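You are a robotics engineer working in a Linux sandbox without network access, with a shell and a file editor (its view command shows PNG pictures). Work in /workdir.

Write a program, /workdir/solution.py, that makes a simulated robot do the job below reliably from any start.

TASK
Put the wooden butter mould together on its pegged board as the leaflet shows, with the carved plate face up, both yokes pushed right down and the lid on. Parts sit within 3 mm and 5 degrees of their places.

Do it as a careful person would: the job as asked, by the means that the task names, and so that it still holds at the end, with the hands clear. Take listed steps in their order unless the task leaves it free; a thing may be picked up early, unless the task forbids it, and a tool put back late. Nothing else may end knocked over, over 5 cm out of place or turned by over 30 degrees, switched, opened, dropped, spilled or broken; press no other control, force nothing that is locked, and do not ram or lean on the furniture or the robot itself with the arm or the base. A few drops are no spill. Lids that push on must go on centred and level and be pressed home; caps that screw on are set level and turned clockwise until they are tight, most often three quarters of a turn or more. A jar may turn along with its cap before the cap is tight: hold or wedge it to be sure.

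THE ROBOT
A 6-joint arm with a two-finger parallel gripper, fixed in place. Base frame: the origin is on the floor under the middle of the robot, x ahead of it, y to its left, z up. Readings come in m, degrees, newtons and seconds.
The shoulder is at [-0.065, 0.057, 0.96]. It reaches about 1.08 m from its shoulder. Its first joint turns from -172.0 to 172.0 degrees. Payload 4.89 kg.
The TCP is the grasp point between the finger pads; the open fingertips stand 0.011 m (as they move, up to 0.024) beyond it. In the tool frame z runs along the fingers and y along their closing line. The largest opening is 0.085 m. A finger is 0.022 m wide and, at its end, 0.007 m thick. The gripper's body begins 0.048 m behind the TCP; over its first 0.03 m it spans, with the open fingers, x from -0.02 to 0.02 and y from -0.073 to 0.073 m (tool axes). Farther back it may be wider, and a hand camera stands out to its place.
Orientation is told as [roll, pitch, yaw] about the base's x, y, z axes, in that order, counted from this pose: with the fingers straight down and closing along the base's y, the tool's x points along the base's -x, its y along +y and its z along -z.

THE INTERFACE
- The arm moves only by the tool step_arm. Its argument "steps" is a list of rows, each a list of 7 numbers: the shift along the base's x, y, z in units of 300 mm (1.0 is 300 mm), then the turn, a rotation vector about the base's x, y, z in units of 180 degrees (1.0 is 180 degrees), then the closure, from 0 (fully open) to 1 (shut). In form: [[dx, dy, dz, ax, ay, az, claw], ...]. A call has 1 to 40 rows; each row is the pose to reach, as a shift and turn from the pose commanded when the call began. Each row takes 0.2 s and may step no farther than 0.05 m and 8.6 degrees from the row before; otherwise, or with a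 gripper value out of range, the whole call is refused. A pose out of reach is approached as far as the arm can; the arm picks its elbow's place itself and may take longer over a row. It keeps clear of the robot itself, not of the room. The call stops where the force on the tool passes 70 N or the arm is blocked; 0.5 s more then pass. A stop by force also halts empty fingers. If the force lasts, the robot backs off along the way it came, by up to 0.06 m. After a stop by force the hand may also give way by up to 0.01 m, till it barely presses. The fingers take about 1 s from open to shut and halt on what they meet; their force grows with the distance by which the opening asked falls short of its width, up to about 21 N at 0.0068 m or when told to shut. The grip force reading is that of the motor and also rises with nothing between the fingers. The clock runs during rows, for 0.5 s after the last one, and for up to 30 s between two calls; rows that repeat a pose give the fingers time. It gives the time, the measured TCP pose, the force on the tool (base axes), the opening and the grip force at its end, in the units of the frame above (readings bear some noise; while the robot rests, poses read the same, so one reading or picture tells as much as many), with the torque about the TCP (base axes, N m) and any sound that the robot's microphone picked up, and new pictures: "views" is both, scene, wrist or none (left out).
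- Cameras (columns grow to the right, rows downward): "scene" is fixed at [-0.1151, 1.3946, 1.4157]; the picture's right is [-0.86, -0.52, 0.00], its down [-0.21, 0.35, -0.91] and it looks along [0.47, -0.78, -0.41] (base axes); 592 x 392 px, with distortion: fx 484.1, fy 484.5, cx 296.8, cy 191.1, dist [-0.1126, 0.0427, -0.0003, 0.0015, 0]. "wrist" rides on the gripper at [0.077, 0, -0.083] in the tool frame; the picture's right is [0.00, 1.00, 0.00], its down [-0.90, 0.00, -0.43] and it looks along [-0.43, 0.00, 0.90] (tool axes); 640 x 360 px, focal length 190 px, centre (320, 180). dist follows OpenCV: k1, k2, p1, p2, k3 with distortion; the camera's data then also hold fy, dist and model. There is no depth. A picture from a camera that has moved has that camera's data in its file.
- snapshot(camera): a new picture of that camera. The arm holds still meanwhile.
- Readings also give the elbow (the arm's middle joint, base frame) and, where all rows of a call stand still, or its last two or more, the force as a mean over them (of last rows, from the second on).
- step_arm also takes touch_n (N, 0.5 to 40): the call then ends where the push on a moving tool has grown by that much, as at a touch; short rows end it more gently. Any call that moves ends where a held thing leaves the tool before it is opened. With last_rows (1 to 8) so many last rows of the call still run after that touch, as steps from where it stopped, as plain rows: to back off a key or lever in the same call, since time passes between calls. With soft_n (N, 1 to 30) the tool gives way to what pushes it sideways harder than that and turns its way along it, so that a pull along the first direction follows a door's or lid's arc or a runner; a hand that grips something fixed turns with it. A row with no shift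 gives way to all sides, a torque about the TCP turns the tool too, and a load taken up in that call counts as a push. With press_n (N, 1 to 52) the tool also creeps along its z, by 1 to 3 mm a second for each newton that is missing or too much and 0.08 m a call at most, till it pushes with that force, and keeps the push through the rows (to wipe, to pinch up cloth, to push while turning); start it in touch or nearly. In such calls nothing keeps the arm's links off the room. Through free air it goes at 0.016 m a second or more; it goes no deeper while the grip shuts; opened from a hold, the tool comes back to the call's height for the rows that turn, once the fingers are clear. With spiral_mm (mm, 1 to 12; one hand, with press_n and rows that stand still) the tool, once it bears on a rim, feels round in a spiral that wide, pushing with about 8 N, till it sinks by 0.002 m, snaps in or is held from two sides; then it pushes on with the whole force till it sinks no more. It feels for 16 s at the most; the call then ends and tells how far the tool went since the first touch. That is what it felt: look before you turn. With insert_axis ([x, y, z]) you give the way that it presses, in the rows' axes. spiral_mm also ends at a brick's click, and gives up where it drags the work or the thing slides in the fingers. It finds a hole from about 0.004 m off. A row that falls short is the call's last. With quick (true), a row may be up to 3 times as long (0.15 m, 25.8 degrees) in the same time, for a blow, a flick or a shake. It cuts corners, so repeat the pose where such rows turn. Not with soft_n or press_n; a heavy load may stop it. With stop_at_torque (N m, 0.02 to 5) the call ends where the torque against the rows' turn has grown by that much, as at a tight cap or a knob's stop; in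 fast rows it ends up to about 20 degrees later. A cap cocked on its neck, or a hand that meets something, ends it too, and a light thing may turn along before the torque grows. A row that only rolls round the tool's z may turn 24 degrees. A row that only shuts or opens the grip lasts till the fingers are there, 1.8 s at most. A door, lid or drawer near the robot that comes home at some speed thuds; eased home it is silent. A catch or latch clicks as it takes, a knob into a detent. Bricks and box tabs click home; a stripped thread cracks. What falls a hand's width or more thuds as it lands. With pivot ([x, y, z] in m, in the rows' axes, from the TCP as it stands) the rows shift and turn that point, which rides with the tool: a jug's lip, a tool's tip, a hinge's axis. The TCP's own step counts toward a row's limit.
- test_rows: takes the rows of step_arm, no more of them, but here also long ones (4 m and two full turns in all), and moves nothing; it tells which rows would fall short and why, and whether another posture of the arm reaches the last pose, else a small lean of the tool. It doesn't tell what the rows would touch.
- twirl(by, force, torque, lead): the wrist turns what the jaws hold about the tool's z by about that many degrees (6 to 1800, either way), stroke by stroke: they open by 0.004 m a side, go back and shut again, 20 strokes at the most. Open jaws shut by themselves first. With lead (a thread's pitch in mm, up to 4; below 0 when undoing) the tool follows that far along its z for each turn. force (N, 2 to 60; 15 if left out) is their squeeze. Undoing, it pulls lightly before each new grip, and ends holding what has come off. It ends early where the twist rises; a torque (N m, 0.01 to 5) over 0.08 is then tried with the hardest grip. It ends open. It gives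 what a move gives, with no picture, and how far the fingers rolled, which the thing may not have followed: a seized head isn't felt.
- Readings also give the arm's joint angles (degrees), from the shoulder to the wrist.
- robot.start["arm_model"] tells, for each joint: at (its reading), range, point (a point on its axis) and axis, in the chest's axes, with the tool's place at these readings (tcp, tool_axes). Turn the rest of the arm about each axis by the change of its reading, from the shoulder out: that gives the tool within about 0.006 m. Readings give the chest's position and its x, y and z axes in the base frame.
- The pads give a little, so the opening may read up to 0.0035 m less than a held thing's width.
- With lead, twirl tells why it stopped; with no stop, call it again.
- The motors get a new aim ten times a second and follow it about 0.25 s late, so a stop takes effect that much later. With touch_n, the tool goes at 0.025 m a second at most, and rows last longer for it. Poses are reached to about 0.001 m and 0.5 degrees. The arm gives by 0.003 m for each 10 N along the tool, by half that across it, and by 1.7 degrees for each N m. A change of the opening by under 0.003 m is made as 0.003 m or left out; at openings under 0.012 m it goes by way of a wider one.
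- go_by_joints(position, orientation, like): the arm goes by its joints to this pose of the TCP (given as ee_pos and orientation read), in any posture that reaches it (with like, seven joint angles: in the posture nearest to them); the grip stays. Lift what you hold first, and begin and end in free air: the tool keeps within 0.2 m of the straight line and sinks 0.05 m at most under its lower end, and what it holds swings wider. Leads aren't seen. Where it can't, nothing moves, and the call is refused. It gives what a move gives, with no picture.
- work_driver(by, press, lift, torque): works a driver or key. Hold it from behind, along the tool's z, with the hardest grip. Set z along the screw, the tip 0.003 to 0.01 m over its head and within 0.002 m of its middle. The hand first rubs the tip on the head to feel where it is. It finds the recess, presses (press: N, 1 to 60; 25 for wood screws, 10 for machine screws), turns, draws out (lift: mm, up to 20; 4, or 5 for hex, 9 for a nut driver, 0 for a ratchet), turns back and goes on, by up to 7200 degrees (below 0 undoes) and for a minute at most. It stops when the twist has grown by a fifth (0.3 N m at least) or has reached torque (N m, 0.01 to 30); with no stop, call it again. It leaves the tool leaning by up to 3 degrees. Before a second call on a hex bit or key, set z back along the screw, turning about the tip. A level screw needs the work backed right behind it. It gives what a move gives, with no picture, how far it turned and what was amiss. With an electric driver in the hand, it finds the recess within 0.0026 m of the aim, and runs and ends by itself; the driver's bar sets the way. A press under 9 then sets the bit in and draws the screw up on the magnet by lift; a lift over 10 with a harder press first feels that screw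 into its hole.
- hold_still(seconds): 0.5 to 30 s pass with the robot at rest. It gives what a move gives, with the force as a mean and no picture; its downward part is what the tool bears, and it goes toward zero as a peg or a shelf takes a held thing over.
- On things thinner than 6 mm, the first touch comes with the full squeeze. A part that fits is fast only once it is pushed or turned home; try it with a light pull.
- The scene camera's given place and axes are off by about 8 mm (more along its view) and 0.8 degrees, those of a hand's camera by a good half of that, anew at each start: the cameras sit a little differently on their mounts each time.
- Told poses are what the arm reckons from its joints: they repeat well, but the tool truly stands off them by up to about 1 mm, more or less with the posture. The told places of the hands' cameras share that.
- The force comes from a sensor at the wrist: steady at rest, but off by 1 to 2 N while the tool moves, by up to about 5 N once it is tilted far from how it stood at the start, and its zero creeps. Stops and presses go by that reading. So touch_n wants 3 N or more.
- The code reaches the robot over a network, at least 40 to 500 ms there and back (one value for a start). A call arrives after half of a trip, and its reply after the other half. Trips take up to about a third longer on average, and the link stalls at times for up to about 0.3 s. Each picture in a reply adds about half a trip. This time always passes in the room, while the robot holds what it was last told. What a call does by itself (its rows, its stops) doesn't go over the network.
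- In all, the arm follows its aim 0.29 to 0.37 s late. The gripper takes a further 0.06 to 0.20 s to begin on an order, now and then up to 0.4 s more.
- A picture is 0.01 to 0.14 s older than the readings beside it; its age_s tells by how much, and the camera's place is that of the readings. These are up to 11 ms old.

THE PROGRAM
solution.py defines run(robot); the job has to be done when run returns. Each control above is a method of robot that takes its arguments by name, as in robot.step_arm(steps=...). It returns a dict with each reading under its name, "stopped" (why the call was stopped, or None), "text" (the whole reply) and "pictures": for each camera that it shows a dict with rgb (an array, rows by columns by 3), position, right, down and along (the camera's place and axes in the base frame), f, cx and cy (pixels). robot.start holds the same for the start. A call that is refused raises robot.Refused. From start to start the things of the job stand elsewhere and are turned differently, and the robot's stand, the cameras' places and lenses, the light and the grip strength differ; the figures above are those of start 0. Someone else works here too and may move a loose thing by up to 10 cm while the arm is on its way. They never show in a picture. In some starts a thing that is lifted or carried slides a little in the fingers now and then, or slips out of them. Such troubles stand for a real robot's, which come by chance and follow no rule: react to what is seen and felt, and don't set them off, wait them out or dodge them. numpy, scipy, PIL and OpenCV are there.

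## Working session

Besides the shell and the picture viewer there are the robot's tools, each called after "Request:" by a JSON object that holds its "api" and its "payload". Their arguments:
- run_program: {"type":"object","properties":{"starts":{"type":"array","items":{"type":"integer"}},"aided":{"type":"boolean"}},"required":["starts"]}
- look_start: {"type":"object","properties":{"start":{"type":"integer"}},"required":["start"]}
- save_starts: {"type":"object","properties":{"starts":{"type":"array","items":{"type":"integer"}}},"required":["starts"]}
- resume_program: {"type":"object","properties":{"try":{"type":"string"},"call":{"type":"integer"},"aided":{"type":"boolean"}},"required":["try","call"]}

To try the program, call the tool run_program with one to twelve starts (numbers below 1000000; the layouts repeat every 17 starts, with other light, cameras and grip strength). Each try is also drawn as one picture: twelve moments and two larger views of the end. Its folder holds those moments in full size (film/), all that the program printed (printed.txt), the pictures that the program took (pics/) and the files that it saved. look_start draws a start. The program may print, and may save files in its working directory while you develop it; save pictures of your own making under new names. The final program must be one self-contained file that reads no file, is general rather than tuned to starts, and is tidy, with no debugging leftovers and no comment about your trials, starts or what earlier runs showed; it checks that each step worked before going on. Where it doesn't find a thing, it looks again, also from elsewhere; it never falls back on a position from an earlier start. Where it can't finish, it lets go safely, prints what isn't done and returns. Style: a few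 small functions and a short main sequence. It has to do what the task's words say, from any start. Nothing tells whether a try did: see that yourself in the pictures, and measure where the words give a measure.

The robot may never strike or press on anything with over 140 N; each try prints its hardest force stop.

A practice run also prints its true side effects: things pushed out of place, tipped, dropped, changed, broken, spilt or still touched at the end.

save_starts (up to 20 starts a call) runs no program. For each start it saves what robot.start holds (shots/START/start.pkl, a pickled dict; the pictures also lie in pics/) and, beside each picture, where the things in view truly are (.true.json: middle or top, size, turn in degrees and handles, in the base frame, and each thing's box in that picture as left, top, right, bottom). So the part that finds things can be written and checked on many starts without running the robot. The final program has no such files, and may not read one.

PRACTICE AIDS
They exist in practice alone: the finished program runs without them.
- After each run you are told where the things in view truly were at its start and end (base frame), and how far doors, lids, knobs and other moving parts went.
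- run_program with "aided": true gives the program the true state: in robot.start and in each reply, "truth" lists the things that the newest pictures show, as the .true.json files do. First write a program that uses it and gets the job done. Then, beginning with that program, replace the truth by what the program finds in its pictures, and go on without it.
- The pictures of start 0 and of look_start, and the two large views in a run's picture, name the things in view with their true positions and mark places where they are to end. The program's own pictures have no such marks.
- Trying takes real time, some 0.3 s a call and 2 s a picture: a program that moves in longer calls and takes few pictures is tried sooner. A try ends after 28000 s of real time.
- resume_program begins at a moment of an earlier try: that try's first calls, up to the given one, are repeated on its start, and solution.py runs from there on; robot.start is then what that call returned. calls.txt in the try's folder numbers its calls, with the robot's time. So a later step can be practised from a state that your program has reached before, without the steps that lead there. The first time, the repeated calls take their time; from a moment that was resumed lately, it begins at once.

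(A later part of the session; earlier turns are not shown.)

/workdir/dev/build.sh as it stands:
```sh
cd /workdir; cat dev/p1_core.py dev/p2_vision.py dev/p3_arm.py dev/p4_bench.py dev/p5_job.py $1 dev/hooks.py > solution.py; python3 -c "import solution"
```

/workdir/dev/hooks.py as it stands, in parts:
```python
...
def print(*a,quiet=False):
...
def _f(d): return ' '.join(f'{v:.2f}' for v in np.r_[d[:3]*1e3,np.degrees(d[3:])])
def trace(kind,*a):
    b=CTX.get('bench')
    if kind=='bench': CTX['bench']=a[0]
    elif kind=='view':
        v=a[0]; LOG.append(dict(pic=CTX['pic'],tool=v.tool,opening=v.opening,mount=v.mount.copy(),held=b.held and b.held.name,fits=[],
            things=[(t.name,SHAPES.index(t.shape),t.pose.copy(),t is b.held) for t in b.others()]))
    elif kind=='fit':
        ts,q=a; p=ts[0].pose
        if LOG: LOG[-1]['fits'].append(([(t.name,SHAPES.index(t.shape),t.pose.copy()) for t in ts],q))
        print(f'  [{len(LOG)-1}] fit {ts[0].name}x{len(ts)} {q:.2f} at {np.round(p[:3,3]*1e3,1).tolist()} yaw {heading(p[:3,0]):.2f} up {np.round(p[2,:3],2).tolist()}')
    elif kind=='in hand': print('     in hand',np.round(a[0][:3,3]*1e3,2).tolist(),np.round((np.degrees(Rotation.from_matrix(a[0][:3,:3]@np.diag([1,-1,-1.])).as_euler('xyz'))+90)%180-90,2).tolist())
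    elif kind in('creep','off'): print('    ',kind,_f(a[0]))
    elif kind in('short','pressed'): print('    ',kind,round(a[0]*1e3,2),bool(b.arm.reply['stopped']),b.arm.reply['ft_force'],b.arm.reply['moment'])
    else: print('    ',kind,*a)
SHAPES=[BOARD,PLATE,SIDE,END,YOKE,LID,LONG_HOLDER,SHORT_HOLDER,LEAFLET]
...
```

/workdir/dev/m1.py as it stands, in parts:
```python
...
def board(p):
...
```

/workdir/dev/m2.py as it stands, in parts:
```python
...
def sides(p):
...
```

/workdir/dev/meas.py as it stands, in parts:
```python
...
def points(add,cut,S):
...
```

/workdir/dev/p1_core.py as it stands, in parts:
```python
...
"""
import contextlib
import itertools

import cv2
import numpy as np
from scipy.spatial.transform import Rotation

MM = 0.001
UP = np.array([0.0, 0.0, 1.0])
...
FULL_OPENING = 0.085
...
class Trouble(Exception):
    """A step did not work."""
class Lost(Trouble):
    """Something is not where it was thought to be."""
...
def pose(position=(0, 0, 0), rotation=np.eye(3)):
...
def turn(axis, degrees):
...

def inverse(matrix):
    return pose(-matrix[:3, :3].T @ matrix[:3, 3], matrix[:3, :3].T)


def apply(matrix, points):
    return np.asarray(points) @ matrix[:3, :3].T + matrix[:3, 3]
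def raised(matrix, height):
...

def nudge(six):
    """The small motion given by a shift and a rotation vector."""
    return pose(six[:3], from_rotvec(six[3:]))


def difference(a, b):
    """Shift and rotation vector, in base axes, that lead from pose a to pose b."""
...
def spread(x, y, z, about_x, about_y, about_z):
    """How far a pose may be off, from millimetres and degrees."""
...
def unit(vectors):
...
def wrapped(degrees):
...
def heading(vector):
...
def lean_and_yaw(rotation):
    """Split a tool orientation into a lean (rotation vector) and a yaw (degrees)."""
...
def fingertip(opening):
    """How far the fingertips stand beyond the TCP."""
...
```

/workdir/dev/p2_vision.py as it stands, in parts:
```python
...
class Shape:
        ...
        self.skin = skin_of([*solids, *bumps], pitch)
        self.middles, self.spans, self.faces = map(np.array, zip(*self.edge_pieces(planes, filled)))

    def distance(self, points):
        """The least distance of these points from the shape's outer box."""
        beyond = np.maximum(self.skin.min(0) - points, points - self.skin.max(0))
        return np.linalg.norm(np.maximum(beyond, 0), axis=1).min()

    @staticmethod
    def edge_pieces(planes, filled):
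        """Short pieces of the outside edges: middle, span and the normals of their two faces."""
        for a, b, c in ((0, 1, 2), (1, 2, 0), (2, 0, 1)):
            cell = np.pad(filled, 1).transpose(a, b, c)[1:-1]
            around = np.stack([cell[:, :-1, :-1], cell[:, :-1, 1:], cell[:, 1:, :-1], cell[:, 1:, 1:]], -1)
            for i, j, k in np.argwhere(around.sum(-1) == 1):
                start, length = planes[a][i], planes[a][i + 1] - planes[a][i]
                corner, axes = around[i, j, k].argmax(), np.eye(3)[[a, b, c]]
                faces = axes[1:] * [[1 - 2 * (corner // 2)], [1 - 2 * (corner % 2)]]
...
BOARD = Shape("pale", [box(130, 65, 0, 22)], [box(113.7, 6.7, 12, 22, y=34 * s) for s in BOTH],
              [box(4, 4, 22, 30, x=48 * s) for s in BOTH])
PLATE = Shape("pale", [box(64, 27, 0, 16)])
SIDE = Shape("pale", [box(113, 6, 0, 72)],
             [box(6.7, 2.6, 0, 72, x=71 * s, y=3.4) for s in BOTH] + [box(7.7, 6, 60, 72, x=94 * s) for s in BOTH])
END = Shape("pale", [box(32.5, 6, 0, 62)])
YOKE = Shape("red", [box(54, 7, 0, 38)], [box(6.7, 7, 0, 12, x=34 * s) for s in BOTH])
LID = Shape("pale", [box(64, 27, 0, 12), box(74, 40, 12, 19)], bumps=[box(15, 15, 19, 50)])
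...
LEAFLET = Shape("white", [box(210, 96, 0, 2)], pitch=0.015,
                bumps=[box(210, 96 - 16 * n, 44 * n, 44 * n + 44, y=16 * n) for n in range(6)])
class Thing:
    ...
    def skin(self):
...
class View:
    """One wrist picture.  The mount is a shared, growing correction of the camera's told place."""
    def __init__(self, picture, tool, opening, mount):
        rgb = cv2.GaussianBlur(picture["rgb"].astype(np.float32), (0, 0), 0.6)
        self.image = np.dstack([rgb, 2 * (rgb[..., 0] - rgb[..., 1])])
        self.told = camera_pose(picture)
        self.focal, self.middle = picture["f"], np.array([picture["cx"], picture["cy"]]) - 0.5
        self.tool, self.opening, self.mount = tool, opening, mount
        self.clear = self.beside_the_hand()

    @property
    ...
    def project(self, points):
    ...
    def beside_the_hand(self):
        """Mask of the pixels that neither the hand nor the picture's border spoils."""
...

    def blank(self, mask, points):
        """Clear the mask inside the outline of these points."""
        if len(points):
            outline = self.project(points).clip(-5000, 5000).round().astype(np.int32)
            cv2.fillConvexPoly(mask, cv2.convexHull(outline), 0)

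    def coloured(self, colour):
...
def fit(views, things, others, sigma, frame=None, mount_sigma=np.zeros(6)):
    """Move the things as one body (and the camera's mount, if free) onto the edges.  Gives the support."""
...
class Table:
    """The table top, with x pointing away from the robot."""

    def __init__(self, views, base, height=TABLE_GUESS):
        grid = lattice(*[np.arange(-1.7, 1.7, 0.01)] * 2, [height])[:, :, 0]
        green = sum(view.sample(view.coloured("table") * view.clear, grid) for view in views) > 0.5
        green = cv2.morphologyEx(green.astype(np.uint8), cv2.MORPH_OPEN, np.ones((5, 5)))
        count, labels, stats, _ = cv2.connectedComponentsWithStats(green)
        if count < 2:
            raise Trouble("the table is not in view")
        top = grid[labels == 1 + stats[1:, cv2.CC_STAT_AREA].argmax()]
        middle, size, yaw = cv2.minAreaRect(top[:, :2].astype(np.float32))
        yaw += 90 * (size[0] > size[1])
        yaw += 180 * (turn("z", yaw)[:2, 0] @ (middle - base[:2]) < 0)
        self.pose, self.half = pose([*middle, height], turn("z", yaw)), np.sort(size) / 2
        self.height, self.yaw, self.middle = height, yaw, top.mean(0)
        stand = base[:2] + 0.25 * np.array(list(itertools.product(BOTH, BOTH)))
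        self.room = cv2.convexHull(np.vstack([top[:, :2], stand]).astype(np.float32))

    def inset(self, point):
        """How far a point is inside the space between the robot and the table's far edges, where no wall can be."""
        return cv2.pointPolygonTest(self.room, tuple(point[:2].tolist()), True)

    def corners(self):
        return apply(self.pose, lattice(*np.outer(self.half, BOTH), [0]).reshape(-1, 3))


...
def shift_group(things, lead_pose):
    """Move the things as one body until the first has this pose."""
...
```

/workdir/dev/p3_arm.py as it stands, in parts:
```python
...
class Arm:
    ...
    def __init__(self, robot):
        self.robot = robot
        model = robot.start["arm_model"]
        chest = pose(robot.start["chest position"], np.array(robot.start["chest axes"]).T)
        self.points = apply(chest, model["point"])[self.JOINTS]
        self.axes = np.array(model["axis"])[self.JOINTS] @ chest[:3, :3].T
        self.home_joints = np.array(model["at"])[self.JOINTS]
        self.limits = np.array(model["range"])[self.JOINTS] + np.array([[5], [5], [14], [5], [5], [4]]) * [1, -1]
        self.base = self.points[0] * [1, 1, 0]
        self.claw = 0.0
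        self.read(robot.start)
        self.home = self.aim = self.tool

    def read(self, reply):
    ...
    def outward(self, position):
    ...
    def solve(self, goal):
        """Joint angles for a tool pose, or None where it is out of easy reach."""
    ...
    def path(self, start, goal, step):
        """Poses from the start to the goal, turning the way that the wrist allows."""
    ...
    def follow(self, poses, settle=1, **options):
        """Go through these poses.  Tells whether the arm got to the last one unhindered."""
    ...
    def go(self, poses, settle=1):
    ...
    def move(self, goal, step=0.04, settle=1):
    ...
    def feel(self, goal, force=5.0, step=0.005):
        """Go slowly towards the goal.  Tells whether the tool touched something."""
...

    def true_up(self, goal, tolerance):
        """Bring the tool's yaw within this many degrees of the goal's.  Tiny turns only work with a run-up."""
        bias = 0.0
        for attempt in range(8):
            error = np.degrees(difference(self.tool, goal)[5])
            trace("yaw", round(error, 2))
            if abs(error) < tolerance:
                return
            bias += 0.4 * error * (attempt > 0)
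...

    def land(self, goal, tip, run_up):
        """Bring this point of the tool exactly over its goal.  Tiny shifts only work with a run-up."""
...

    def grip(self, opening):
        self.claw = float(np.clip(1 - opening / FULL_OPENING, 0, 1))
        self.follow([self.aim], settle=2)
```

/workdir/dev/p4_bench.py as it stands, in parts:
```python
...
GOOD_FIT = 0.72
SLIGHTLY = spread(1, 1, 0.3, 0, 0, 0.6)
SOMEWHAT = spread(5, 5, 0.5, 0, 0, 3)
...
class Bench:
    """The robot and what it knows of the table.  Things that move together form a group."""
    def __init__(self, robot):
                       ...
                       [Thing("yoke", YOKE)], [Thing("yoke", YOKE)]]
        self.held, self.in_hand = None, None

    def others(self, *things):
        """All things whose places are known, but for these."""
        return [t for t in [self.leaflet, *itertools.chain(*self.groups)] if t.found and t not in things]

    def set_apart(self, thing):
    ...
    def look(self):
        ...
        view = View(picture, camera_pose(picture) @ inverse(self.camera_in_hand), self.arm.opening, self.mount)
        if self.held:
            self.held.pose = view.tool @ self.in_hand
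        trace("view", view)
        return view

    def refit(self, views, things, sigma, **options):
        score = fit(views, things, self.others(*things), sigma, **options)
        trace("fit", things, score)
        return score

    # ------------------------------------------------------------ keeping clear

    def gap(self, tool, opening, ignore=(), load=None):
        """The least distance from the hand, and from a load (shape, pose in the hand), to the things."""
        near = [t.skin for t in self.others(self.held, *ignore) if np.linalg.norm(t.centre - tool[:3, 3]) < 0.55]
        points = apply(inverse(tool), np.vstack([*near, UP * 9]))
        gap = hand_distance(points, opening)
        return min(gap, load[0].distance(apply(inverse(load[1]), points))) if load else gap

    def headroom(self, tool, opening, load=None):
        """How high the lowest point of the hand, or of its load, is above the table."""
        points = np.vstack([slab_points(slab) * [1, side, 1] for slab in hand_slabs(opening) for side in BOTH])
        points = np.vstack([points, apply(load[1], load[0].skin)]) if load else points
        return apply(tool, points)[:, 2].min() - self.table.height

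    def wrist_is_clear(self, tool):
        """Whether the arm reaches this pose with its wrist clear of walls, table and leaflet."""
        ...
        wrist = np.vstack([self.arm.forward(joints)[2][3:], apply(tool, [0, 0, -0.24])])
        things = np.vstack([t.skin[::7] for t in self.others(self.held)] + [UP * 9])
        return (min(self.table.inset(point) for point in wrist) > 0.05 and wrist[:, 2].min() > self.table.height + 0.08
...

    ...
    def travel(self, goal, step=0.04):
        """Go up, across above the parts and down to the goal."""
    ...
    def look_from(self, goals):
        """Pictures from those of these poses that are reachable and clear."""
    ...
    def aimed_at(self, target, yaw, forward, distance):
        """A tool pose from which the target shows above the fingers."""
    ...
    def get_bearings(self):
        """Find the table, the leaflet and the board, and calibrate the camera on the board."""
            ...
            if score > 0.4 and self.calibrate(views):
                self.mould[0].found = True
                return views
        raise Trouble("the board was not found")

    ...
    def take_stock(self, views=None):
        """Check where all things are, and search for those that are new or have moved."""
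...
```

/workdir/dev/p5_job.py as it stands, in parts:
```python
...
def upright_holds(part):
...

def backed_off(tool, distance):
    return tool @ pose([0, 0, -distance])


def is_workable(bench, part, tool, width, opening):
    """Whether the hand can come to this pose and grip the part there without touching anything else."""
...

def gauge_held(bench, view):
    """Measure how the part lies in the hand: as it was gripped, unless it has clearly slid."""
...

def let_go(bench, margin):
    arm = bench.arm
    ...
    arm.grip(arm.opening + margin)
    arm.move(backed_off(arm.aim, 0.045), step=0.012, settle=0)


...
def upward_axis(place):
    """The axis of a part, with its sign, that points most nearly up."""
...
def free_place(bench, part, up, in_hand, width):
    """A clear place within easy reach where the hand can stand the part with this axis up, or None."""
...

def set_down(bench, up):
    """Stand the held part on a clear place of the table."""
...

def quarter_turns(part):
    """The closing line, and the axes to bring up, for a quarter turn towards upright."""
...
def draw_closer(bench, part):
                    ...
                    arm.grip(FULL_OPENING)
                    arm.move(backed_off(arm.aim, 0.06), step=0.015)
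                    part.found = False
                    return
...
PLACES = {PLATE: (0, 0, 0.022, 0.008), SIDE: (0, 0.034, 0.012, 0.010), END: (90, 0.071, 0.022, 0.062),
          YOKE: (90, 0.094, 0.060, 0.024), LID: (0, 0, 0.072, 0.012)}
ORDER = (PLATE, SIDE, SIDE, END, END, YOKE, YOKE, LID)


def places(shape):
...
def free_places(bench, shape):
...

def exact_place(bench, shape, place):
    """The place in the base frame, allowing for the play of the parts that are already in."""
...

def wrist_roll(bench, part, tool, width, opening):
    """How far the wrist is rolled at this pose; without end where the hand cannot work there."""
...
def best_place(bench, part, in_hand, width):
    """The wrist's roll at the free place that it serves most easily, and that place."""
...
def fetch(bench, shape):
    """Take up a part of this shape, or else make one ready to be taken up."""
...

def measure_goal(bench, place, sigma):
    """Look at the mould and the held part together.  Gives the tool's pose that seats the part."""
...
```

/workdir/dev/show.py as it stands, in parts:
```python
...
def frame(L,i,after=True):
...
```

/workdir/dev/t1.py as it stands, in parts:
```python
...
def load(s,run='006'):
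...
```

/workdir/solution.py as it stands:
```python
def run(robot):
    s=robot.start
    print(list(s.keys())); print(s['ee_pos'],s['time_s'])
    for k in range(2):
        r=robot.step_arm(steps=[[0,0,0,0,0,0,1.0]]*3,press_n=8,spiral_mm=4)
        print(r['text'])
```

Request:
{"api": "resume_program", "payload": {"try": "012_start18", "call": 319}}

```text
start 18: the program ran to its end; ended at 560 s after 2 calls; force stops 0; side effects: mould yoke0 is still touched; picture: runs/013_start18/film.png
truly, at the start (base frame, m): mould board middle [0.564, 0.219, 0.755], turned -11.0 degrees; carved plate middle [0.658, -0.104, 0.748], turned 38.0 degrees; long mould side middle [0.683, 0.532, 0.786], turned -89.0 degrees; short mould end middle [0.684, 0.066, 0.781], turned -103.0 degrees; locking yoke middle [0.812, 0.592, 0.759], turned -1.0 degrees; long mould side middle [0.741, 0.533, 0.786], turned 91.0 degrees; short mould end middle [0.671, 0.01, 0.781], turned -103.0 degrees; locking yoke middle [0.563, 0.41, 0.759], turned -159.0 degrees; mould lid middle [0.38, -0.006, 0.765], turned -110.0 degrees; short draining holder middle [0.677, 0.038, 0.751], turned -103.0 degrees
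truly, at the end (base frame, m): mould board middle [0.565, 0.219, 0.755], turned -12.0 degrees; carved plate middle [0.566, 0.219, 0.77], turned -12.0 degrees; long mould side middle [0.572, 0.252, 0.788], turned 168.0 degrees; short mould end middle [0.635, 0.204, 0.793], turned -11.0 degrees; locking yoke middle [0.657, 0.2, 0.819], turned -11.0 degrees; long mould side middle [0.558, 0.186, 0.788], turned -12.0 degrees; short mould end middle [0.496, 0.233, 0.793], turned -11.0 degrees; locking yoke middle [0.473, 0.238, 0.819], turned 169.0 degrees; mould lid middle [0.38, -0.006, 0.765], turned -110.0 degrees; short draining holder middle [0.677, 0.038, 0.751], turned -103.0 degrees; butter mould leaflet middle [0.959, 0.367, 0.873], turned -88.0 degrees; long draining holder middle [0.712, 0.532, 0.751], turned -89.0 degrees
['stopped', 'text', 'time_s', 'ee_pos', 'orientation', 'ft_force', 'moment', 'grip_width', 'grasp_force', 'joint angles', 'elbow', "joints allow a turn about the tool's z of", 'chest position', 'chest axes', 'stopped in row 11', 'pictures', 'arm_model']
[0.6601, 0.2014, 0.8629] 537.0
time_s: 542.7
ee_pos: [0.6573, 0.2022, 0.8509]
orientation: [-0.1, 0.1, 78.8]
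ft_force: [0.5, 0.7, 2.3]
mean force: [-0.29, 0.43, 7.04]
moment: [-0.06, -0.03, 0.01]
grip_width: 0.0141
grasp_force: 32.1
joint angles: [6.5, 28.9, 0.0, 98.7, 127.7, 90.1, -72.3]
elbow: [0.263, 0.0301, 1.3319]
joints allow a turn about the tool's z of: [240.0, -100.0]
the tool went since the first touch: [-0.0026, 0.0006, -0.0121]
chest position: [-0.0001, 0.0002, 0.9599]
chest axes: [[1.0, 0.0, 0.0], [0.0, 1.0, 0.0], [0.0, 0.0, 1.0]]
stopped in row 3: it sank and bears again, or is held from two sides; the commanded pose is now the measured one
time_s: 560.1
ee_pos: [0.6568, 0.2015, 0.8506]
orientation: [-0.4, 0.2, 78.6]
ft_force: [2.2, 1.7, 9.4]
mean force: [0.42, 0.15, 8.4]
moment: [0.0, -0.01, 0.09]
grip_width: 0.0141
grasp_force: 31.5
joint angles: [6.5, 28.8, 0.0, 99.0, 128.1, 90.3, -72.1]
elbow: [0.263, 0.0301, 1.3319]
joints allow a turn about the tool's z of: [240.0, -100.0]
the tool went since the first touch: [-0.0007, -0.0006, -0.0001]
chest position: [-0.0002, 0.0002, 0.9599]
chest axes: [[1.0, 0.0, 0.0001], [0.0, 1.0, 0.0], [-0.0001, 0.0, 1.0]]
```

```bash
cd /workdir; cat dev/t1.py | head -40; sh dev/build.sh; cat > dev/fake.py <<'E'
import sys,pickle,glob;sys.path.insert(0,'dev');sys.path.insert(0,'.')
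import solution as S
from solution import *
def bench_of(run,i,start):
    """A bench as it stood at picture i of a run."""
    L=pickle.load(open(glob.glob(f'runs/{run}*')[0]+'/log.pkl','rb'))
    class R: pass
    R.start=pickle.load(open(f'shots/{start}/start.pkl','rb'))
    b=Bench(R); S.CTX['bench']=b
    def view(k):
        l=L[k]; p=dict(l['pic']); p['rgb']=cv2.imdecode(p['rgb'],1); return View(p,l['tool'],l['opening'],b.mount)
    b.mount[:]=L[-1]['mount']; l=L[i]
    T=[Thing(n,SHAPES[k],P.copy()) for n,k,P,h in l['things']]
    for t in T: t.found=True
    b.leaflet=T[0]; board=[t for t in T if t.shape is BOARD][0]
    b.mould=[t for t,x in zip(T,l['things']) if not x[3] and t.shape is not LEAFLET and (np.abs(apply(inverse(board.pose),t.centre))<[.13,.06,.12]).all()]
    b.groups=[b.mould]+[[t] for t in T[1:] if t not in b.mould]
    for t,x in zip(T,l['things']):
        if x[3]: b.held,b.in_hand=t,inverse(l['tool'])@t.pose
    b.table=Table([view(k) for k in range(9)],b.arm.base,board.pose[2,3])
    return b,view,L
E
ls shots | tr '\n' ' '; cat > /tmp/a.py <<'E'
import sys;sys.path.insert(0,'dev')
from fake import *
b,view,L=bench_of('012_start18',71,1)
lid=[t for t in b.others() if t.shape is LID][0]; print(lid.pose[:3,3],heading(lid.pose[:3,0]))
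for h in upright_holds(lid):
    tool=lid.pose@h.pose
    print(b.headroom(tool,h.width),[ (b.arm.solve(backed_off(tool,d)), b.wrist_is_clear(backed_off(tool,d)), b.gap(backed_off(tool,d),h.open,[lid])) for d in (0,.06)])
    print(best_place(b,lid,inverse(h.pose),h.width)[0])
    for p in free_places(b,LID):
        tool=b.mould[0].pose@p@h.pose
        print('  ',b.arm.solve(tool), b.wrist_is_clear(tool), b.gap(tool,h.width+.002,[lid]))
print(b.arm.limits)
E
python3 /tmp/a.py; grep -n 'fit end' runs/012_start19/trace.txt | head -20
```

```text
import sys,time,pickle;sys.path.insert(0,'dev')
exec(open('dev/p1_core.py').read()+open('dev/p2_vision.py').read())
from mont import mont
SH={'mould board':BOARD,'carved plate':PLATE,'long mould side':SIDE,'short mould end':END,'locking yoke':YOKE,'mould lid':LID}
def load(s,run='006'):
    D=pickle.load(open(f'runs/{run}_start{s}/log.pkl','rb'))
    for l in D['log']: l['pic']['rgb']=cv2.imdecode(l['pic']['rgb'],1)
    things=[]
    for t in D['truth']:
        if t['name'] in SH:
            x=Thing(t['name'],SH[t['name']]); x.pose=pose([*t['centre'][:2],t['foot_top_z'][0]],turn('z',t['yaw']+(90 if t['size'][0]<t['size'][1] else 0))); x.true=x.pose.copy(); things.append(x)
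    for nm,sh in (('long mould side',LONG_HOLDER),('short mould end',SHORT_HOLDER)):
        a,b=[t for t in things if t.name==nm]; h=Thing('holder',sh); h.pose=pose((a.pose[:3,3]+b.pose[:3,3])/2-[0,0,.01],a.pose[:3,:3]@turn('z',90*(sh is SHORT_HOLDER))); h.true=h.pose.copy(); things.append(h)
    return D['log'],things
def draw(v,things,others,sc=2):
    im=v.image[...,2::-1]*(0.6+0.4*v.clear[...,None]); im=cv2.resize(im.clip(0,255).astype(np.uint8),None,fx=sc,fy=sc,interpolation=cv2.INTER_CUBIC)
    e=Edges(v,things,others)
    if len(e.points):
        o,st,w=gather([e],4); q=(st*np.exp(-(o/1.4)**4)).max(1)
        for p,a,k in zip(e.pixels,e.along,q):
            cv2.line(im,tuple((((p-a/3+.5)*sc-.5)*16).astype(int)),tuple((((p+a/3+.5)*sc-.5)*16).astype(int)),(255,0,0) if k>.5 else (0,0,255),1,cv2.LINE_AA,4)
    return im
def fmt(d): return str(np.r_[d[:3]*1e3,np.degrees(d[3:])].round(2).tolist())
def calibrated(log,things):
    mount=np.eye(4); mk=lambda tag:[View(l['pic'],l['tool'],l['opening'],mount) for l in log if l['tag']==tag]
    b=things[0]; V=mk('cal')
    s1=fit(V,[b],things[1:],spread(5,5,3,0,0,1),mount_sigma=spread(4,4,6,.5,.5,.5))
    V=mk('cal')+mk('survey'); s2=fit(V,[b],things[1:],spread(1,1,1,0,0,.5),mount_sigma=spread(1,1,1,.3,.3,.3))
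    return mount,mk,(s1,s2)
if __name__=='__main__':
  ims=[]
  for s in range(9):
    log,things=load(s); t0=time.time(); mount,mk,sup=calibrated(log,things)
    print(s,np.round(sup,2),'mount',fmt(difference(np.eye(4),mount)),'board',fmt(difference(things[0].true,things[0].pose)),round(time.time()-t0,1))
    out=''
    for l in log:
        if l['tag'] in SH:
            v=View(l['pic'],l['tool'],l['opening'],mount); t=min([t for t in things if t.name==l['tag']],key=lambda t:np.linalg.norm(t.centre[:2]-l['tool'][:2,3]))
            t.pose=nudge(np.zeros(6))@t.pose@nudge(spread(4,-4,0,0,0,3))
            o=[x for x in things if x is not t]; q=fit([v],[t],o,spread(5,5,0.3,0,0,4)); d=difference(t.true,t.pose)
0 1 10 11 12 13 14 15 16 2 3 4 5 6 7 8 9 [ 0.3809348  -0.00534729  0.73975781] 69.9549952478239
0.02976981763684472 [(None, False, np.float64(0.11031226780547171)), (array([-25.52109062, -11.0207321 , 146.86055675, 135.8273633 ,
        90.00427254,  84.48399447]), np.True_, np.float64(0.13941626702529564))]
20.681901776184105
0.02976981763684472 [(None, False, np.float64(0.15032850668780876)), (array([-25.63923838, -11.02400571, 146.8707844 , 135.85602795,
        89.99064843, -95.63415323]), np.True_, np.float64(0.17457665470816908))]
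20.681901776184134
[[-165.  165.]
 [ -90.  107.]
 [  16.  150.]
 [ -61.  268.]
 [-165.  165.]
 [-171.  171.]]
7:  [14] fit endx3 0.85 at [777.9, -66.4, 749.7] yaw 3.84 up [0.0, 0.0, 1.0]
99:  [33] fit endx1 0.99 at [773.9, -8.4, 749.8] yaw -176.03 up [0.0, 0.0, 1.0]
100:  [34] fit endx1 0.98 at [773.8, -8.5, 749.8] yaw -176.09 up [0.0, 0.0, 1.0]
102:  [35] fit endx1 0.67 at [454.2, 159.6, 863.8] yaw -86.97 up [-0.0, -0.0, 1.0]
103:  [35] fit endx1 0.67 at [454.3, 160.7, 863.0] yaw -86.90 up [-0.0, -0.0, 1.0]
109:  [41] fit endx2 0.85 at [778.0, -66.5, 749.7] yaw 3.88 up [0.0, 0.0, 1.0]
112:  [42] fit endx1 0.94 at [409.4, 509.1, 770.2] yaw 55.72 up [0.0, 0.0, 1.0]
113:  [42] fit endx1 0.97 at [408.8, 508.3, 769.7] yaw 55.72 up [-0.01, 0.0, 1.0]
116:  [43] fit endx1 0.96 at [409.7, 508.3, 739.9] yaw 55.77 up [0.0, 0.0, 1.0]
117:  [44] fit endx1 0.94 at [409.7, 508.2, 739.8] yaw 55.64 up [0.0, 0.0, 1.0]
119:  [45] fit endx1 0.65 at [454.2, 160.0, 863.7] yaw 93.32 up [0.0, 0.0, 1.0]
120:  [45] fit endx1 0.65 at [454.2, 159.9, 863.8] yaw 93.35 up [-0.0, 0.0, 1.0]
126:  [51] fit endx2 0.84 at [778.0, -66.6, 749.6] yaw 3.92 up [0.0, 0.0, 1.0]
129:  [52] fit endx1 0.94 at [410.0, 510.1, 770.1] yaw 55.56 up [0.0, -0.0, 1.0]
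130:  [52] fit endx1 0.96 at [410.4, 510.7, 769.6] yaw 55.57 up [0.0, -0.0, 1.0]
133:  [53] fit endx1 0.97 at [410.4, 510.2, 739.9] yaw 55.64 up [0.0, 0.0, 1.0]
134:  [54] fit endx1 0.93 at [410.3, 510.3, 739.9] yaw 55.52 up [0.0, 0.0, 1.0]
136:  [55] fit endx1 0.69 at [454.2, 159.9, 863.5] yaw 93.56 up [0.0, 0.0, 1.0]
137:  [55] fit endx1 0.73 at [454.2, 160.7, 863.4] yaw 93.55 up [0.02, 0.0, 1.0]
141:  [56] fit endx1 0.74 at [454.3, 159.8, 845.9] yaw 93.56 up [0.0, -0.0, 1.0]
```

```bash
cd /workdir; python3 dev/show.py 012_start19 35,42 3 2 220,90,420,300; python3 - <<'E'
import json,glob,numpy as np,pickle
for s in range(17):
    T=json.load(open(glob.glob(f'shots/{s}/pics/*scene.true.json')[0]))['things']
    m=pickle.load(open(f'shots/{s}/start.pkl','rb')); ch=np.array(m['chest position']); p=np.array(m['arm_model']['point'][0])+ch
    r={t['name'].split()[-1]+str(i):np.hypot(*(np.array(t['centre'][:2])-p[:2])) for i,t in enumerate(T)}
    a=min(r,key=r.get); b=max(r,key=r.get); print(s,np.round(p,3),a,round(r[a],3),b,round(r[b],3),'board',round(r['board0'],3))
print(m['arm_model']['range'])
E
```

```text
0 [ 0.06 -0.    0.96] lid8 0.496 side5 0.89 board 0.526
1 [ 0.06 -0.    0.96] lid8 0.32 yoke4 0.957 board 0.55
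2 [ 0.06 -0.    0.96] board0 0.494 plate1 0.876 board 0.494
3 [0.06 0.   0.96] yoke7 0.612 side5 0.867 board 0.615
4 [0.06 0.   0.96] yoke7 0.479 side5 0.873 board 0.689
5 [0.06 0.   0.96] lid8 0.532 side5 0.863 board 0.627
6 [0.06 0.   0.96] yoke7 0.505 side5 0.833 board 0.685
7 [ 0.06 -0.    0.96] yoke7 0.502 plate1 1.02 board 0.567
8 [0.06 0.   0.96] lid8 0.542 side5 0.84 board 0.667
9 [ 0.06 -0.    0.96] lid8 0.543 side5 0.886 board 0.558
10 [ 0.06 -0.    0.96] lid8 0.539 side5 0.882 board 0.571
11 [0.06 0.   0.96] yoke7 0.449 plate1 0.966 board 0.669
12 [0.06 0.   0.96] lid8 0.393 leaflet11 0.946 board 0.583
13 [0.06 0.   0.96] lid8 0.598 side5 0.907 board 0.626
14 [ 0.06 -0.    0.96] lid8 0.59 side5 0.932 board 0.651
15 [ 0.06 -0.    0.96] board0 0.529 side5 0.881 board 0.529
16 [ 0.06 -0.    0.96] lid8 0.56 side5 0.912 board 0.645
[[-170.0, 170.0], [-95.0, 112.0], [0.0, 0.0], [2.0, 164.0], [-66.0, 273.0], [-170.0, 170.0], [-175.0, 175.0]]
```

View /workdir/m0.png

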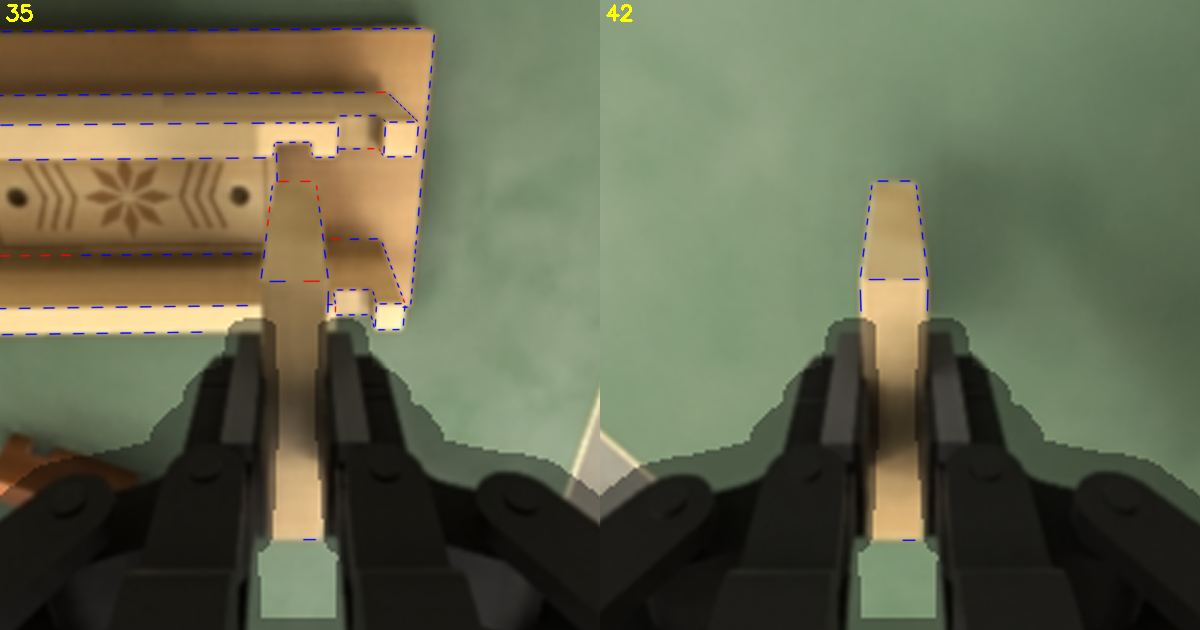

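```bash
cd /workdir; cp -r dev /tmp/dev_v1; python3 - <<'E'
import re
def sub(path,old,new):
    s=open(path).read(); assert s.count(old)==1,(path,old,s.count(old)); open(path,'w').write(s.replace(old,new))
p='dev/p1_core.py'
sub(p,'import contextlib\n','import contextlib\nimport copy\n')
sub(p,'''def inverse(matrix):
    return pose(-matrix[:3, :3].T @ matrix[:3, 3], matrix[:3, :3].T)


''','')
sub(p,'import numpy as np\n','import numpy as np\nfrom numpy.linalg import inv as inverse\n')
p='dev/p2_vision.py'
sub(p,'''    @staticmethod
    def edge_pieces''','''    def with_edges(self, chosen):
        """The same shape with only some of its edge pieces."""
        shape = copy.copy(self)
        shape.middles, shape.spans, shape.faces = self.middles[chosen], self.spans[chosen], self.faces[chosen]
        return shape

    @staticmethod
    def edge_pieces''')
sub(p,'''        count, labels, stats, _ = cv2.connectedComponentsWithStats(green)
        if count < 2:
            raise Trouble("the table is not in view")
        top =''','''        if not green.any():
            green[np.linalg.norm(grid[..., :2] - base[:2] - [0.5, 0], axis=2) < 0.3] = 1
        _, labels, stats, _ = cv2.connectedComponentsWithStats(green)
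        top =''')
sub(p,'''    """The table top, with x pointing away from the robot."""''','''    """The table top, with x pointing away from the robot.  Until it is seen, it is taken to lie ahead."""''')
sub(p,'''    def blank(self, mask, points):
        """Clear the mask inside the outline of these points."""
        if len(points):
            outline = self.project(points).clip(-5000, 5000).round().astype(np.int32)
            cv2.fillConvexPoly(mask, cv2.convexHull(outline), 0)
''','''    def blank(self, mask, points, margin=0):
        """Clear the mask inside the outline of these points."""
        if len(points):
            outline = cv2.convexHull(self.project(points).clip(-5000, 5000).round().astype(np.int32))
            cv2.fillConvexPoly(mask, outline, 0)
            cv2.polylines(mask, [outline], True, 0, 1 + 2 * margin)
''')
p='dev/p3_arm.py'
sub(p,'''np.array(model["range"])[self.JOINTS] + np.array([[5], [5], [14], [5], [5], [4]]) * [1, -1]''','''np.array(model["range"])[self.JOINTS] + [[5, -5], [5, -5], [14, -5], [5, -5], [5, -5], [4, -4]]''')
sub(p,'''    def true_up(''','''    def feel_round(self):
        """Press lightly and circle until the held part sinks."""
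        self.read(self.robot.step_arm(steps=[[0.0] * 6 + [self.claw]] * 3, press_n=8, spiral_mm=4))
        self.aim = self.tool

    def true_up(''')
sub(p,'''    def grip(self, opening):
        self.claw = float(np.clip(1 - opening / FULL_OPENING, 0, 1))
        self.follow([self.aim], settle=2)
''','''    def grip(self, opening):
        self.claw = float(np.clip(1 - opening / FULL_OPENING, 0, 1))
        self.follow([self.aim], settle=2)

    def retreat(self, distance):
        """Draw the hand back along its fingers, as far as the arm reaches."""
        steps = [backed_off(self.aim, d) for d in np.arange(distance, 0, -0.012)[::-1]]
        self.go([p for p in steps if self.solve(p) is not None], settle=2)
        if np.abs(difference(self.aim, self.tool) / spread(1, 1, 1, 0.6, 0.6, 0.6)).max() > 1:
            trace("resync", np.round(difference(self.aim, self.tool) / spread(1, 1, 1, 1, 1, 1), 1))
            self.aim = self.tool
''')
sub('dev/p1_core.py','''def nudge(six):''','''def backed_off(tool, distance):
    return tool @ pose([0, 0, -distance])


def nudge(six):''')
p='dev/p4_bench.py'
sub(p,'''        """All things whose places are known, but for these."""
        return [t for t in [self.leaflet, *itertools.chain(*self.groups)] if t.found and t not in things]''','''        """All things whose places are known, but for these and the one in the hand."""
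        return [t for t in [self.leaflet, *itertools.chain(*self.groups)] if t.found and t not in (self.held, *things)]''')
sub(p,'''        if self.held:
            self.held.pose = view.tool @ self.in_hand
        trace("view", view)
        return view
''','''        trace("view", view)
        if self.held:
            self.gauge_held(view)
            view.blank(view.clear, self.held.skin, margin=2)
        return view

    def gauge_held(self, view):
        """Measure how the part lies in the hand: as before, unless it has clearly slid."""
        part, twist = self.held, 2 if self.held.shape is LID else 0.3
        part.pose = view.tool @ self.in_hand
        pads = view.tool @ pose([0, 0, fingertip(view.opening) - 0.008])
        steady = self.refit([view], [part], spread(0.8, 0.8, 0.2, 0.05, 0.08, twist), frame=pads)
        as_before = part.pose
        slid = self.refit([view], [part], spread(5, 0.5, 5, 0.1, 5, 2 * twist), frame=pads)
        change = np.abs(difference(as_before, part.pose) / spread(1.5, 1.5, 1.5, 1.2, 1.2, 1.2)).max()
        trace("slid", round(steady, 2), round(slid - steady, 2), np.round(difference(inverse(view.tool) @ as_before, inverse(view.tool) @ part.pose) / spread(1, 1, 1, 1, 1, 1), 1))
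        if slid < max(steady + 0.045, GOOD_FIT) or change < 1:
            part.pose = as_before
        view.held_support = max(steady, slid)
        if view.held_support > GOOD_FIT:
            self.in_hand = inverse(view.tool) @ part.pose
        trace("in hand", self.in_hand)
''')
s=open(p).read(); s=s.replace('self.others(self.held, *ignore)','self.others(*ignore)').replace('self.others(self.held)','self.others()'); open(p,'w').write(s)
sub('dev/p2_vision.py','''        self.clear = self.beside_the_hand()
''','''        self.clear, self.held_support = self.beside_the_hand(), None
''')
p='dev/p5_job.py'
s=open(p).read()
s=s.replace('''def backed_off(tool, distance):
    return tool @ pose([0, 0, -distance])


''','')
a=s.index('def gauge_held'); b=s.index('def let_go'); s=s[:a]+s[b:]
s=s.replace('''    arm.move(backed_off(arm.aim, 0.045), step=0.012, settle=0)
''','''    arm.retreat(0.045)
''')
a=s.index('def set_down'); b=s.index('def quarter_turns')
s=s[:a]+'''def set_down(bench, *ups):
    """Stand the held part on a clear place of the table, with the first of these axes up that the hand allows."""
    arm, part = bench.arm, bench.held
    places = (free_place(bench, part, up, bench.in_hand, arm.opening) for up in ups)
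    place = next((place for place in places if place is not None), None)
    if place is None:
        raise Trouble(f"there is no room to put the {part.name} down")
    bench.travel(raised(place @ inverse(bench.in_hand), 0.05), step=0.025)
    bench.look()
    goal = place @ inverse(bench.in_hand)
    arm.move(raised(goal, 0.05))
    arm.feel(raised(goal, -0.012), 3.5, step=0.003)
    let_go(bench, 0.016)
    part.pose = place


'''+s[b:]
s=s.replace('''                    arm.move(backed_off(arm.aim, 0.06), step=0.015)
''','''                    arm.retreat(0.06)
''')
a=s.index('def exact_place'); b=s.index('def wrist_roll')
s=s[:a]+s[b:]
a=s.index('def measure_goal')
s=s[:a]+'''def measured(bench, views, thing, shape):
    """The pose of a thing on the mould, going by the edges of this shape alone."""
    stand_in = Thing(thing.name, shape, thing.pose)
    score = fit(views, [stand_in], bench.others(thing), SLIGHTLY * [1, 1, 1, 0, 0, shape is BOARD])
    trace("local", round(score, 2), np.round(difference(np.eye(4), inverse(thing.pose) @ stand_in.pose) / spread(1, 1, 1, 1, 1, 1), 2))
    return stand_in.pose


def exact_place(bench, views, shape, place):
    """The place in the base frame.  Ends and yokes go by the grooves and notches, since the sides have play."""
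    board = bench.mould[0]
    if shape in (PLATE, SIDE):
        shift_group(bench.mould, measured(bench, views, board, BOARD))
    place = board.pose @ place
    if shape not in (END, YOKE):
        return place
    crossings = []
    for side in (part for part in bench.mould if part.shape is SIDE):
        station = apply(inverse(side.pose), place[:3, 3]) * [1, 0, 0]
        near = SIDE.with_edges((SIDE.middles - station) @ unit(station) > -0.014)
        crossings.append(apply(measured(bench, views, side, near), station))
    a, b = crossings
    return pose([*(a + b)[:2] / 2, place[2, 3]], turn("z", heading((b - a) * np.sign((b - a) @ place[:3, 0]))))


def measure_goal(bench, place):
    """Look at the held part and its place from both sides.  Gives the tool's pose that seats the part."""
    part, board = bench.held, bench.mould[0]
    hover = raised(board.pose @ place @ inverse(bench.in_hand), PLACES[part.shape][3] + 0.045)
    away = hover[:3, 1] * (1 if hover[:3, 1] @ (hover[:3, 3] - board.centre) > 0 else -1)
    shifts = [0.11 * away + 0.03 * UP, *(0.025 * side * away - 0.02 * hover[:3, 0] for side in (1, -1))]
    views = bench.look_from(pose(shift) @ hover for shift in shifts)
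    if not views or max(view.held_support for view in views) < 0.6:
        raise Trouble(f"the {part.name} lies oddly in the hand")
    if bench.refit(views[-2:], bench.mould, SOMEWHAT) < GOOD_FIT:
        raise Lost("the board is not where it was")
    return exact_place(bench, views[-2:], part.shape, place) @ inverse(bench.in_hand)


def lower_into_place(bench, goal, entry):
    """Line the part up just above the rim and feel it down, circling where it catches.  Tells whether it is in."""
    arm = bench.arm
    run_up = 0.003 * (goal[:3, 0] + goal[:3, 1] + UP)
    arm.move(raised(goal, entry + 0.022), step=0.015)
    arm.true_up(goal, np.degrees(0.45 * MM / bench.held.shape.size[0]))
    arm.move(pose(goal[:3, 3] + run_up + UP * (entry + 0.004), arm.aim[:3, :3]), step=0.01, settle=0)
    arm.land(raised(goal, entry + 0.003), bench.in_hand[:3, 3], run_up)
    arm.feel(raised(arm.aim, goal[2, 3] - arm.tool[2, 3] - 0.004), 4, step=0.0022)
    for _ in range(3):
        trace("short", difference(goal, arm.tool))
        if arm.tool[2, 3] - goal[2, 3] < 0.002:
            break
        arm.feel_round()
    trace("short", difference(goal, arm.tool))
    return arm.tool[2, 3] - goal[2, 3] < min(entry / 2, 0.007)


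def seat(bench):
    """Bring the held part to its place and put it in."""
    arm, part = bench.arm, bench.held
    entry = PLACES[part.shape][3]
    for _ in range(2):
        roll, place = best_place(bench, part, bench.in_hand, arm.opening)
        if not np.isfinite(roll):
            raise Trouble(f"the hand cannot bring the {part.name} to its place")
        if lower_into_place(bench, measure_goal(bench, place), entry):
            let_go(bench, 0.008)
            part.pose = bench.mould[0].pose @ place
            bench.groups.remove([part])
            bench.mould.append(part)
            return
        arm.retreat(entry + 0.02)
    raise Trouble(f"the {part.name} does not go in")


def press_home(bench, part):
    """Push on the part's top with shut fingers."""
    arm = bench.arm
    goal = pose(apply(part.pose, UP * part.shape.skin[:, 2].max()) + UP * fingertip(0), arm.aim[:3, :3])
    arm.grip(0)
    arm.move(raised(goal, 0.012))
    arm.feel(raised(goal, -0.02), force=30, step=0.003)
    trace("pressed", difference(goal, arm.tool))
    arm.retreat(0.03)


def sits_right(bench, views, part):
    """Measure a part on the mould, and tell whether it is in its place."""
    place, middle = part.pose, pose(part.shape.centre)
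    score = bench.refit(views, [part], spread(1, 1, 3, 1.5, 1.5, 0.7))
    off = difference(place @ middle, part.pose @ middle)
    trace("off", off, round(score, 2))
    if score < 0.6 or np.abs(off / spread(2.6, 2.6, 2, 3, 3, 3)).max() > 1:
        return False
    part.pose = place
    return True


def inspect(bench):
    """Look at the mould along and across.  Parts on top that do not sit right no longer count to it."""
    arm, board = bench.arm, bench.mould[0]
    arm.grip(FULL_OPENING)
    facing, yaw = heading(arm.outward(board.centre)) - 12, lean_and_yaw(arm.aim[:3, :3])[1]
    first = facing - (facing - heading(board.pose[:3, 0])) % 90
    middle = apply(board.pose, [0, 0, 0.6 * max(t.skin[:, 2].max() - board.pose[2, 3] for t in bench.mould)])
    views = bench.look_from(bench.aimed_at(middle, angle, 15, 0.2)
                            for angle in sorted((first, first + 90), key=lambda a: abs(wrapped(a - yaw))))
    if bench.refit(views, bench.mould, SOMEWHAT / 2) < 0.6:
        raise Lost("the board is not where it was")
    on_top = [part for part in bench.mould[1:] if part.shape in (bench.mould[-1].shape, YOKE)]
    for part in on_top[::-1]:
        if not sits_right(bench, views, part):
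            bench.set_apart(part)
            raise Lost(f"the {part.name} does not sit right")


# ---------------------------------------------------------------- the job

def missing(bench):
    """The shapes still to go in, in the leaflet's order."""
    shapes = list(ORDER)
    for part in bench.mould[1:]:
        shapes.remove(part.shape)
    return shapes


def next_step(bench):
    if not bench.held:
        fetch(bench, missing(bench)[0])
    if bench.held:
        part = bench.held
        seat(bench)
        if part.shape in (YOKE, LID):
            press_home(bench, part)
        inspect(bench)


def get_clear(bench):
    """Draw back, and note if the hand has lost its part."""
    arm = bench.arm
    if bench.held:
        arm.grip(0)
        if arm.opening < 0.006:
            bench.held.found, bench.held = False, None
    arm.retreat(0.05)
    if not bench.held:
        arm.grip(FULL_OPENING)


def free_the_hand(bench):
    if bench.held:
        set_down(bench, UP, upward_axis(bench.arm.tool @ bench.in_hand))


def recover(bench, trouble):
    """Find everything again, and put a held part down for a fresh grip unless only the mould has moved."""
    get_clear(bench)
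    bench.take_stock(None if bench.calibrated else bench.get_bearings())
    if not isinstance(trouble, Lost):
        free_the_hand(bench)


def run(robot):
    bench, trouble, setbacks = Bench(robot), Lost(), 0
    trace("bench", bench)
    for _ in range(MOST_STEPS):
        if not missing(bench) and not trouble or setbacks > MOST_SETBACKS:
            break
        try:
            if trouble:
                recover(bench, trouble)
            else:
                next_step(bench)
            trouble = None
        except (Trouble, robot.Refused) as error:
            print(f"Setback: {error}.")
            trouble, setbacks = error, setbacks + 1
    with contextlib.suppress(Trouble, robot.Refused):
        get_clear(bench)
        free_the_hand(bench)
    print("missing", len(missing(bench)))
'''
s=s.replace('''ORDER = (PLATE, SIDE, SIDE, END, END, YOKE, YOKE, LID)
''','''ORDER = (PLATE, SIDE, SIDE, END, END, YOKE, YOKE, LID)
MOST_STEPS, MOST_SETBACKS = 50, 6
''')
open(p,'w').write(s)
p='dev/p4_bench.py'
sub(p,'''        self.held, self.in_hand = None, None
''','''        self.held, self.in_hand, self.calibrated = None, None, False
''')
sub(p,'''                self.mould[0].found = True
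''','''                self.mould[0].found = self.calibrated = True
''')
p='dev/hooks.py'
sub(p,'''t is b.held) for t in b.others()]))''','''t is b.held) for t in b.others()+[b.held]*bool(b.held)]))
        if b.held: LOG[-1]['things'][-1]=(b.held.name,SHAPES.index(b.held.shape),v.tool@b.in_hand,True)''')
sub(p,'''print('    ',kind,_f(a[0]))''','''print('    ',kind,_f(a[0]),*a[1:])''')
sub(p,'''print('    ',kind,round(a[0]*1e3,2),bool(b.arm.reply['stopped']),''','''print('    ',kind,np.round(b.arm.tool[:3,:3].T@a[0][:3]*[1e3,1e3,-1e3],1).tolist(),''')
E
sh dev/build.sh; grep -n "def recover" -A8 solution.py
```

```text
1296:def recover(bench, trouble):
1297-    """Find everything again, and put a held part down for a fresh grip unless only the mould has moved."""
1298-    get_clear(bench)
1299-    bench.take_stock(None if bench.calibrated else bench.get_bearings())
1300-    if not isinstance(trouble, Lost):
1301-        free_the_hand(bench)
1302-
1303-
1304-def run(robot):
```

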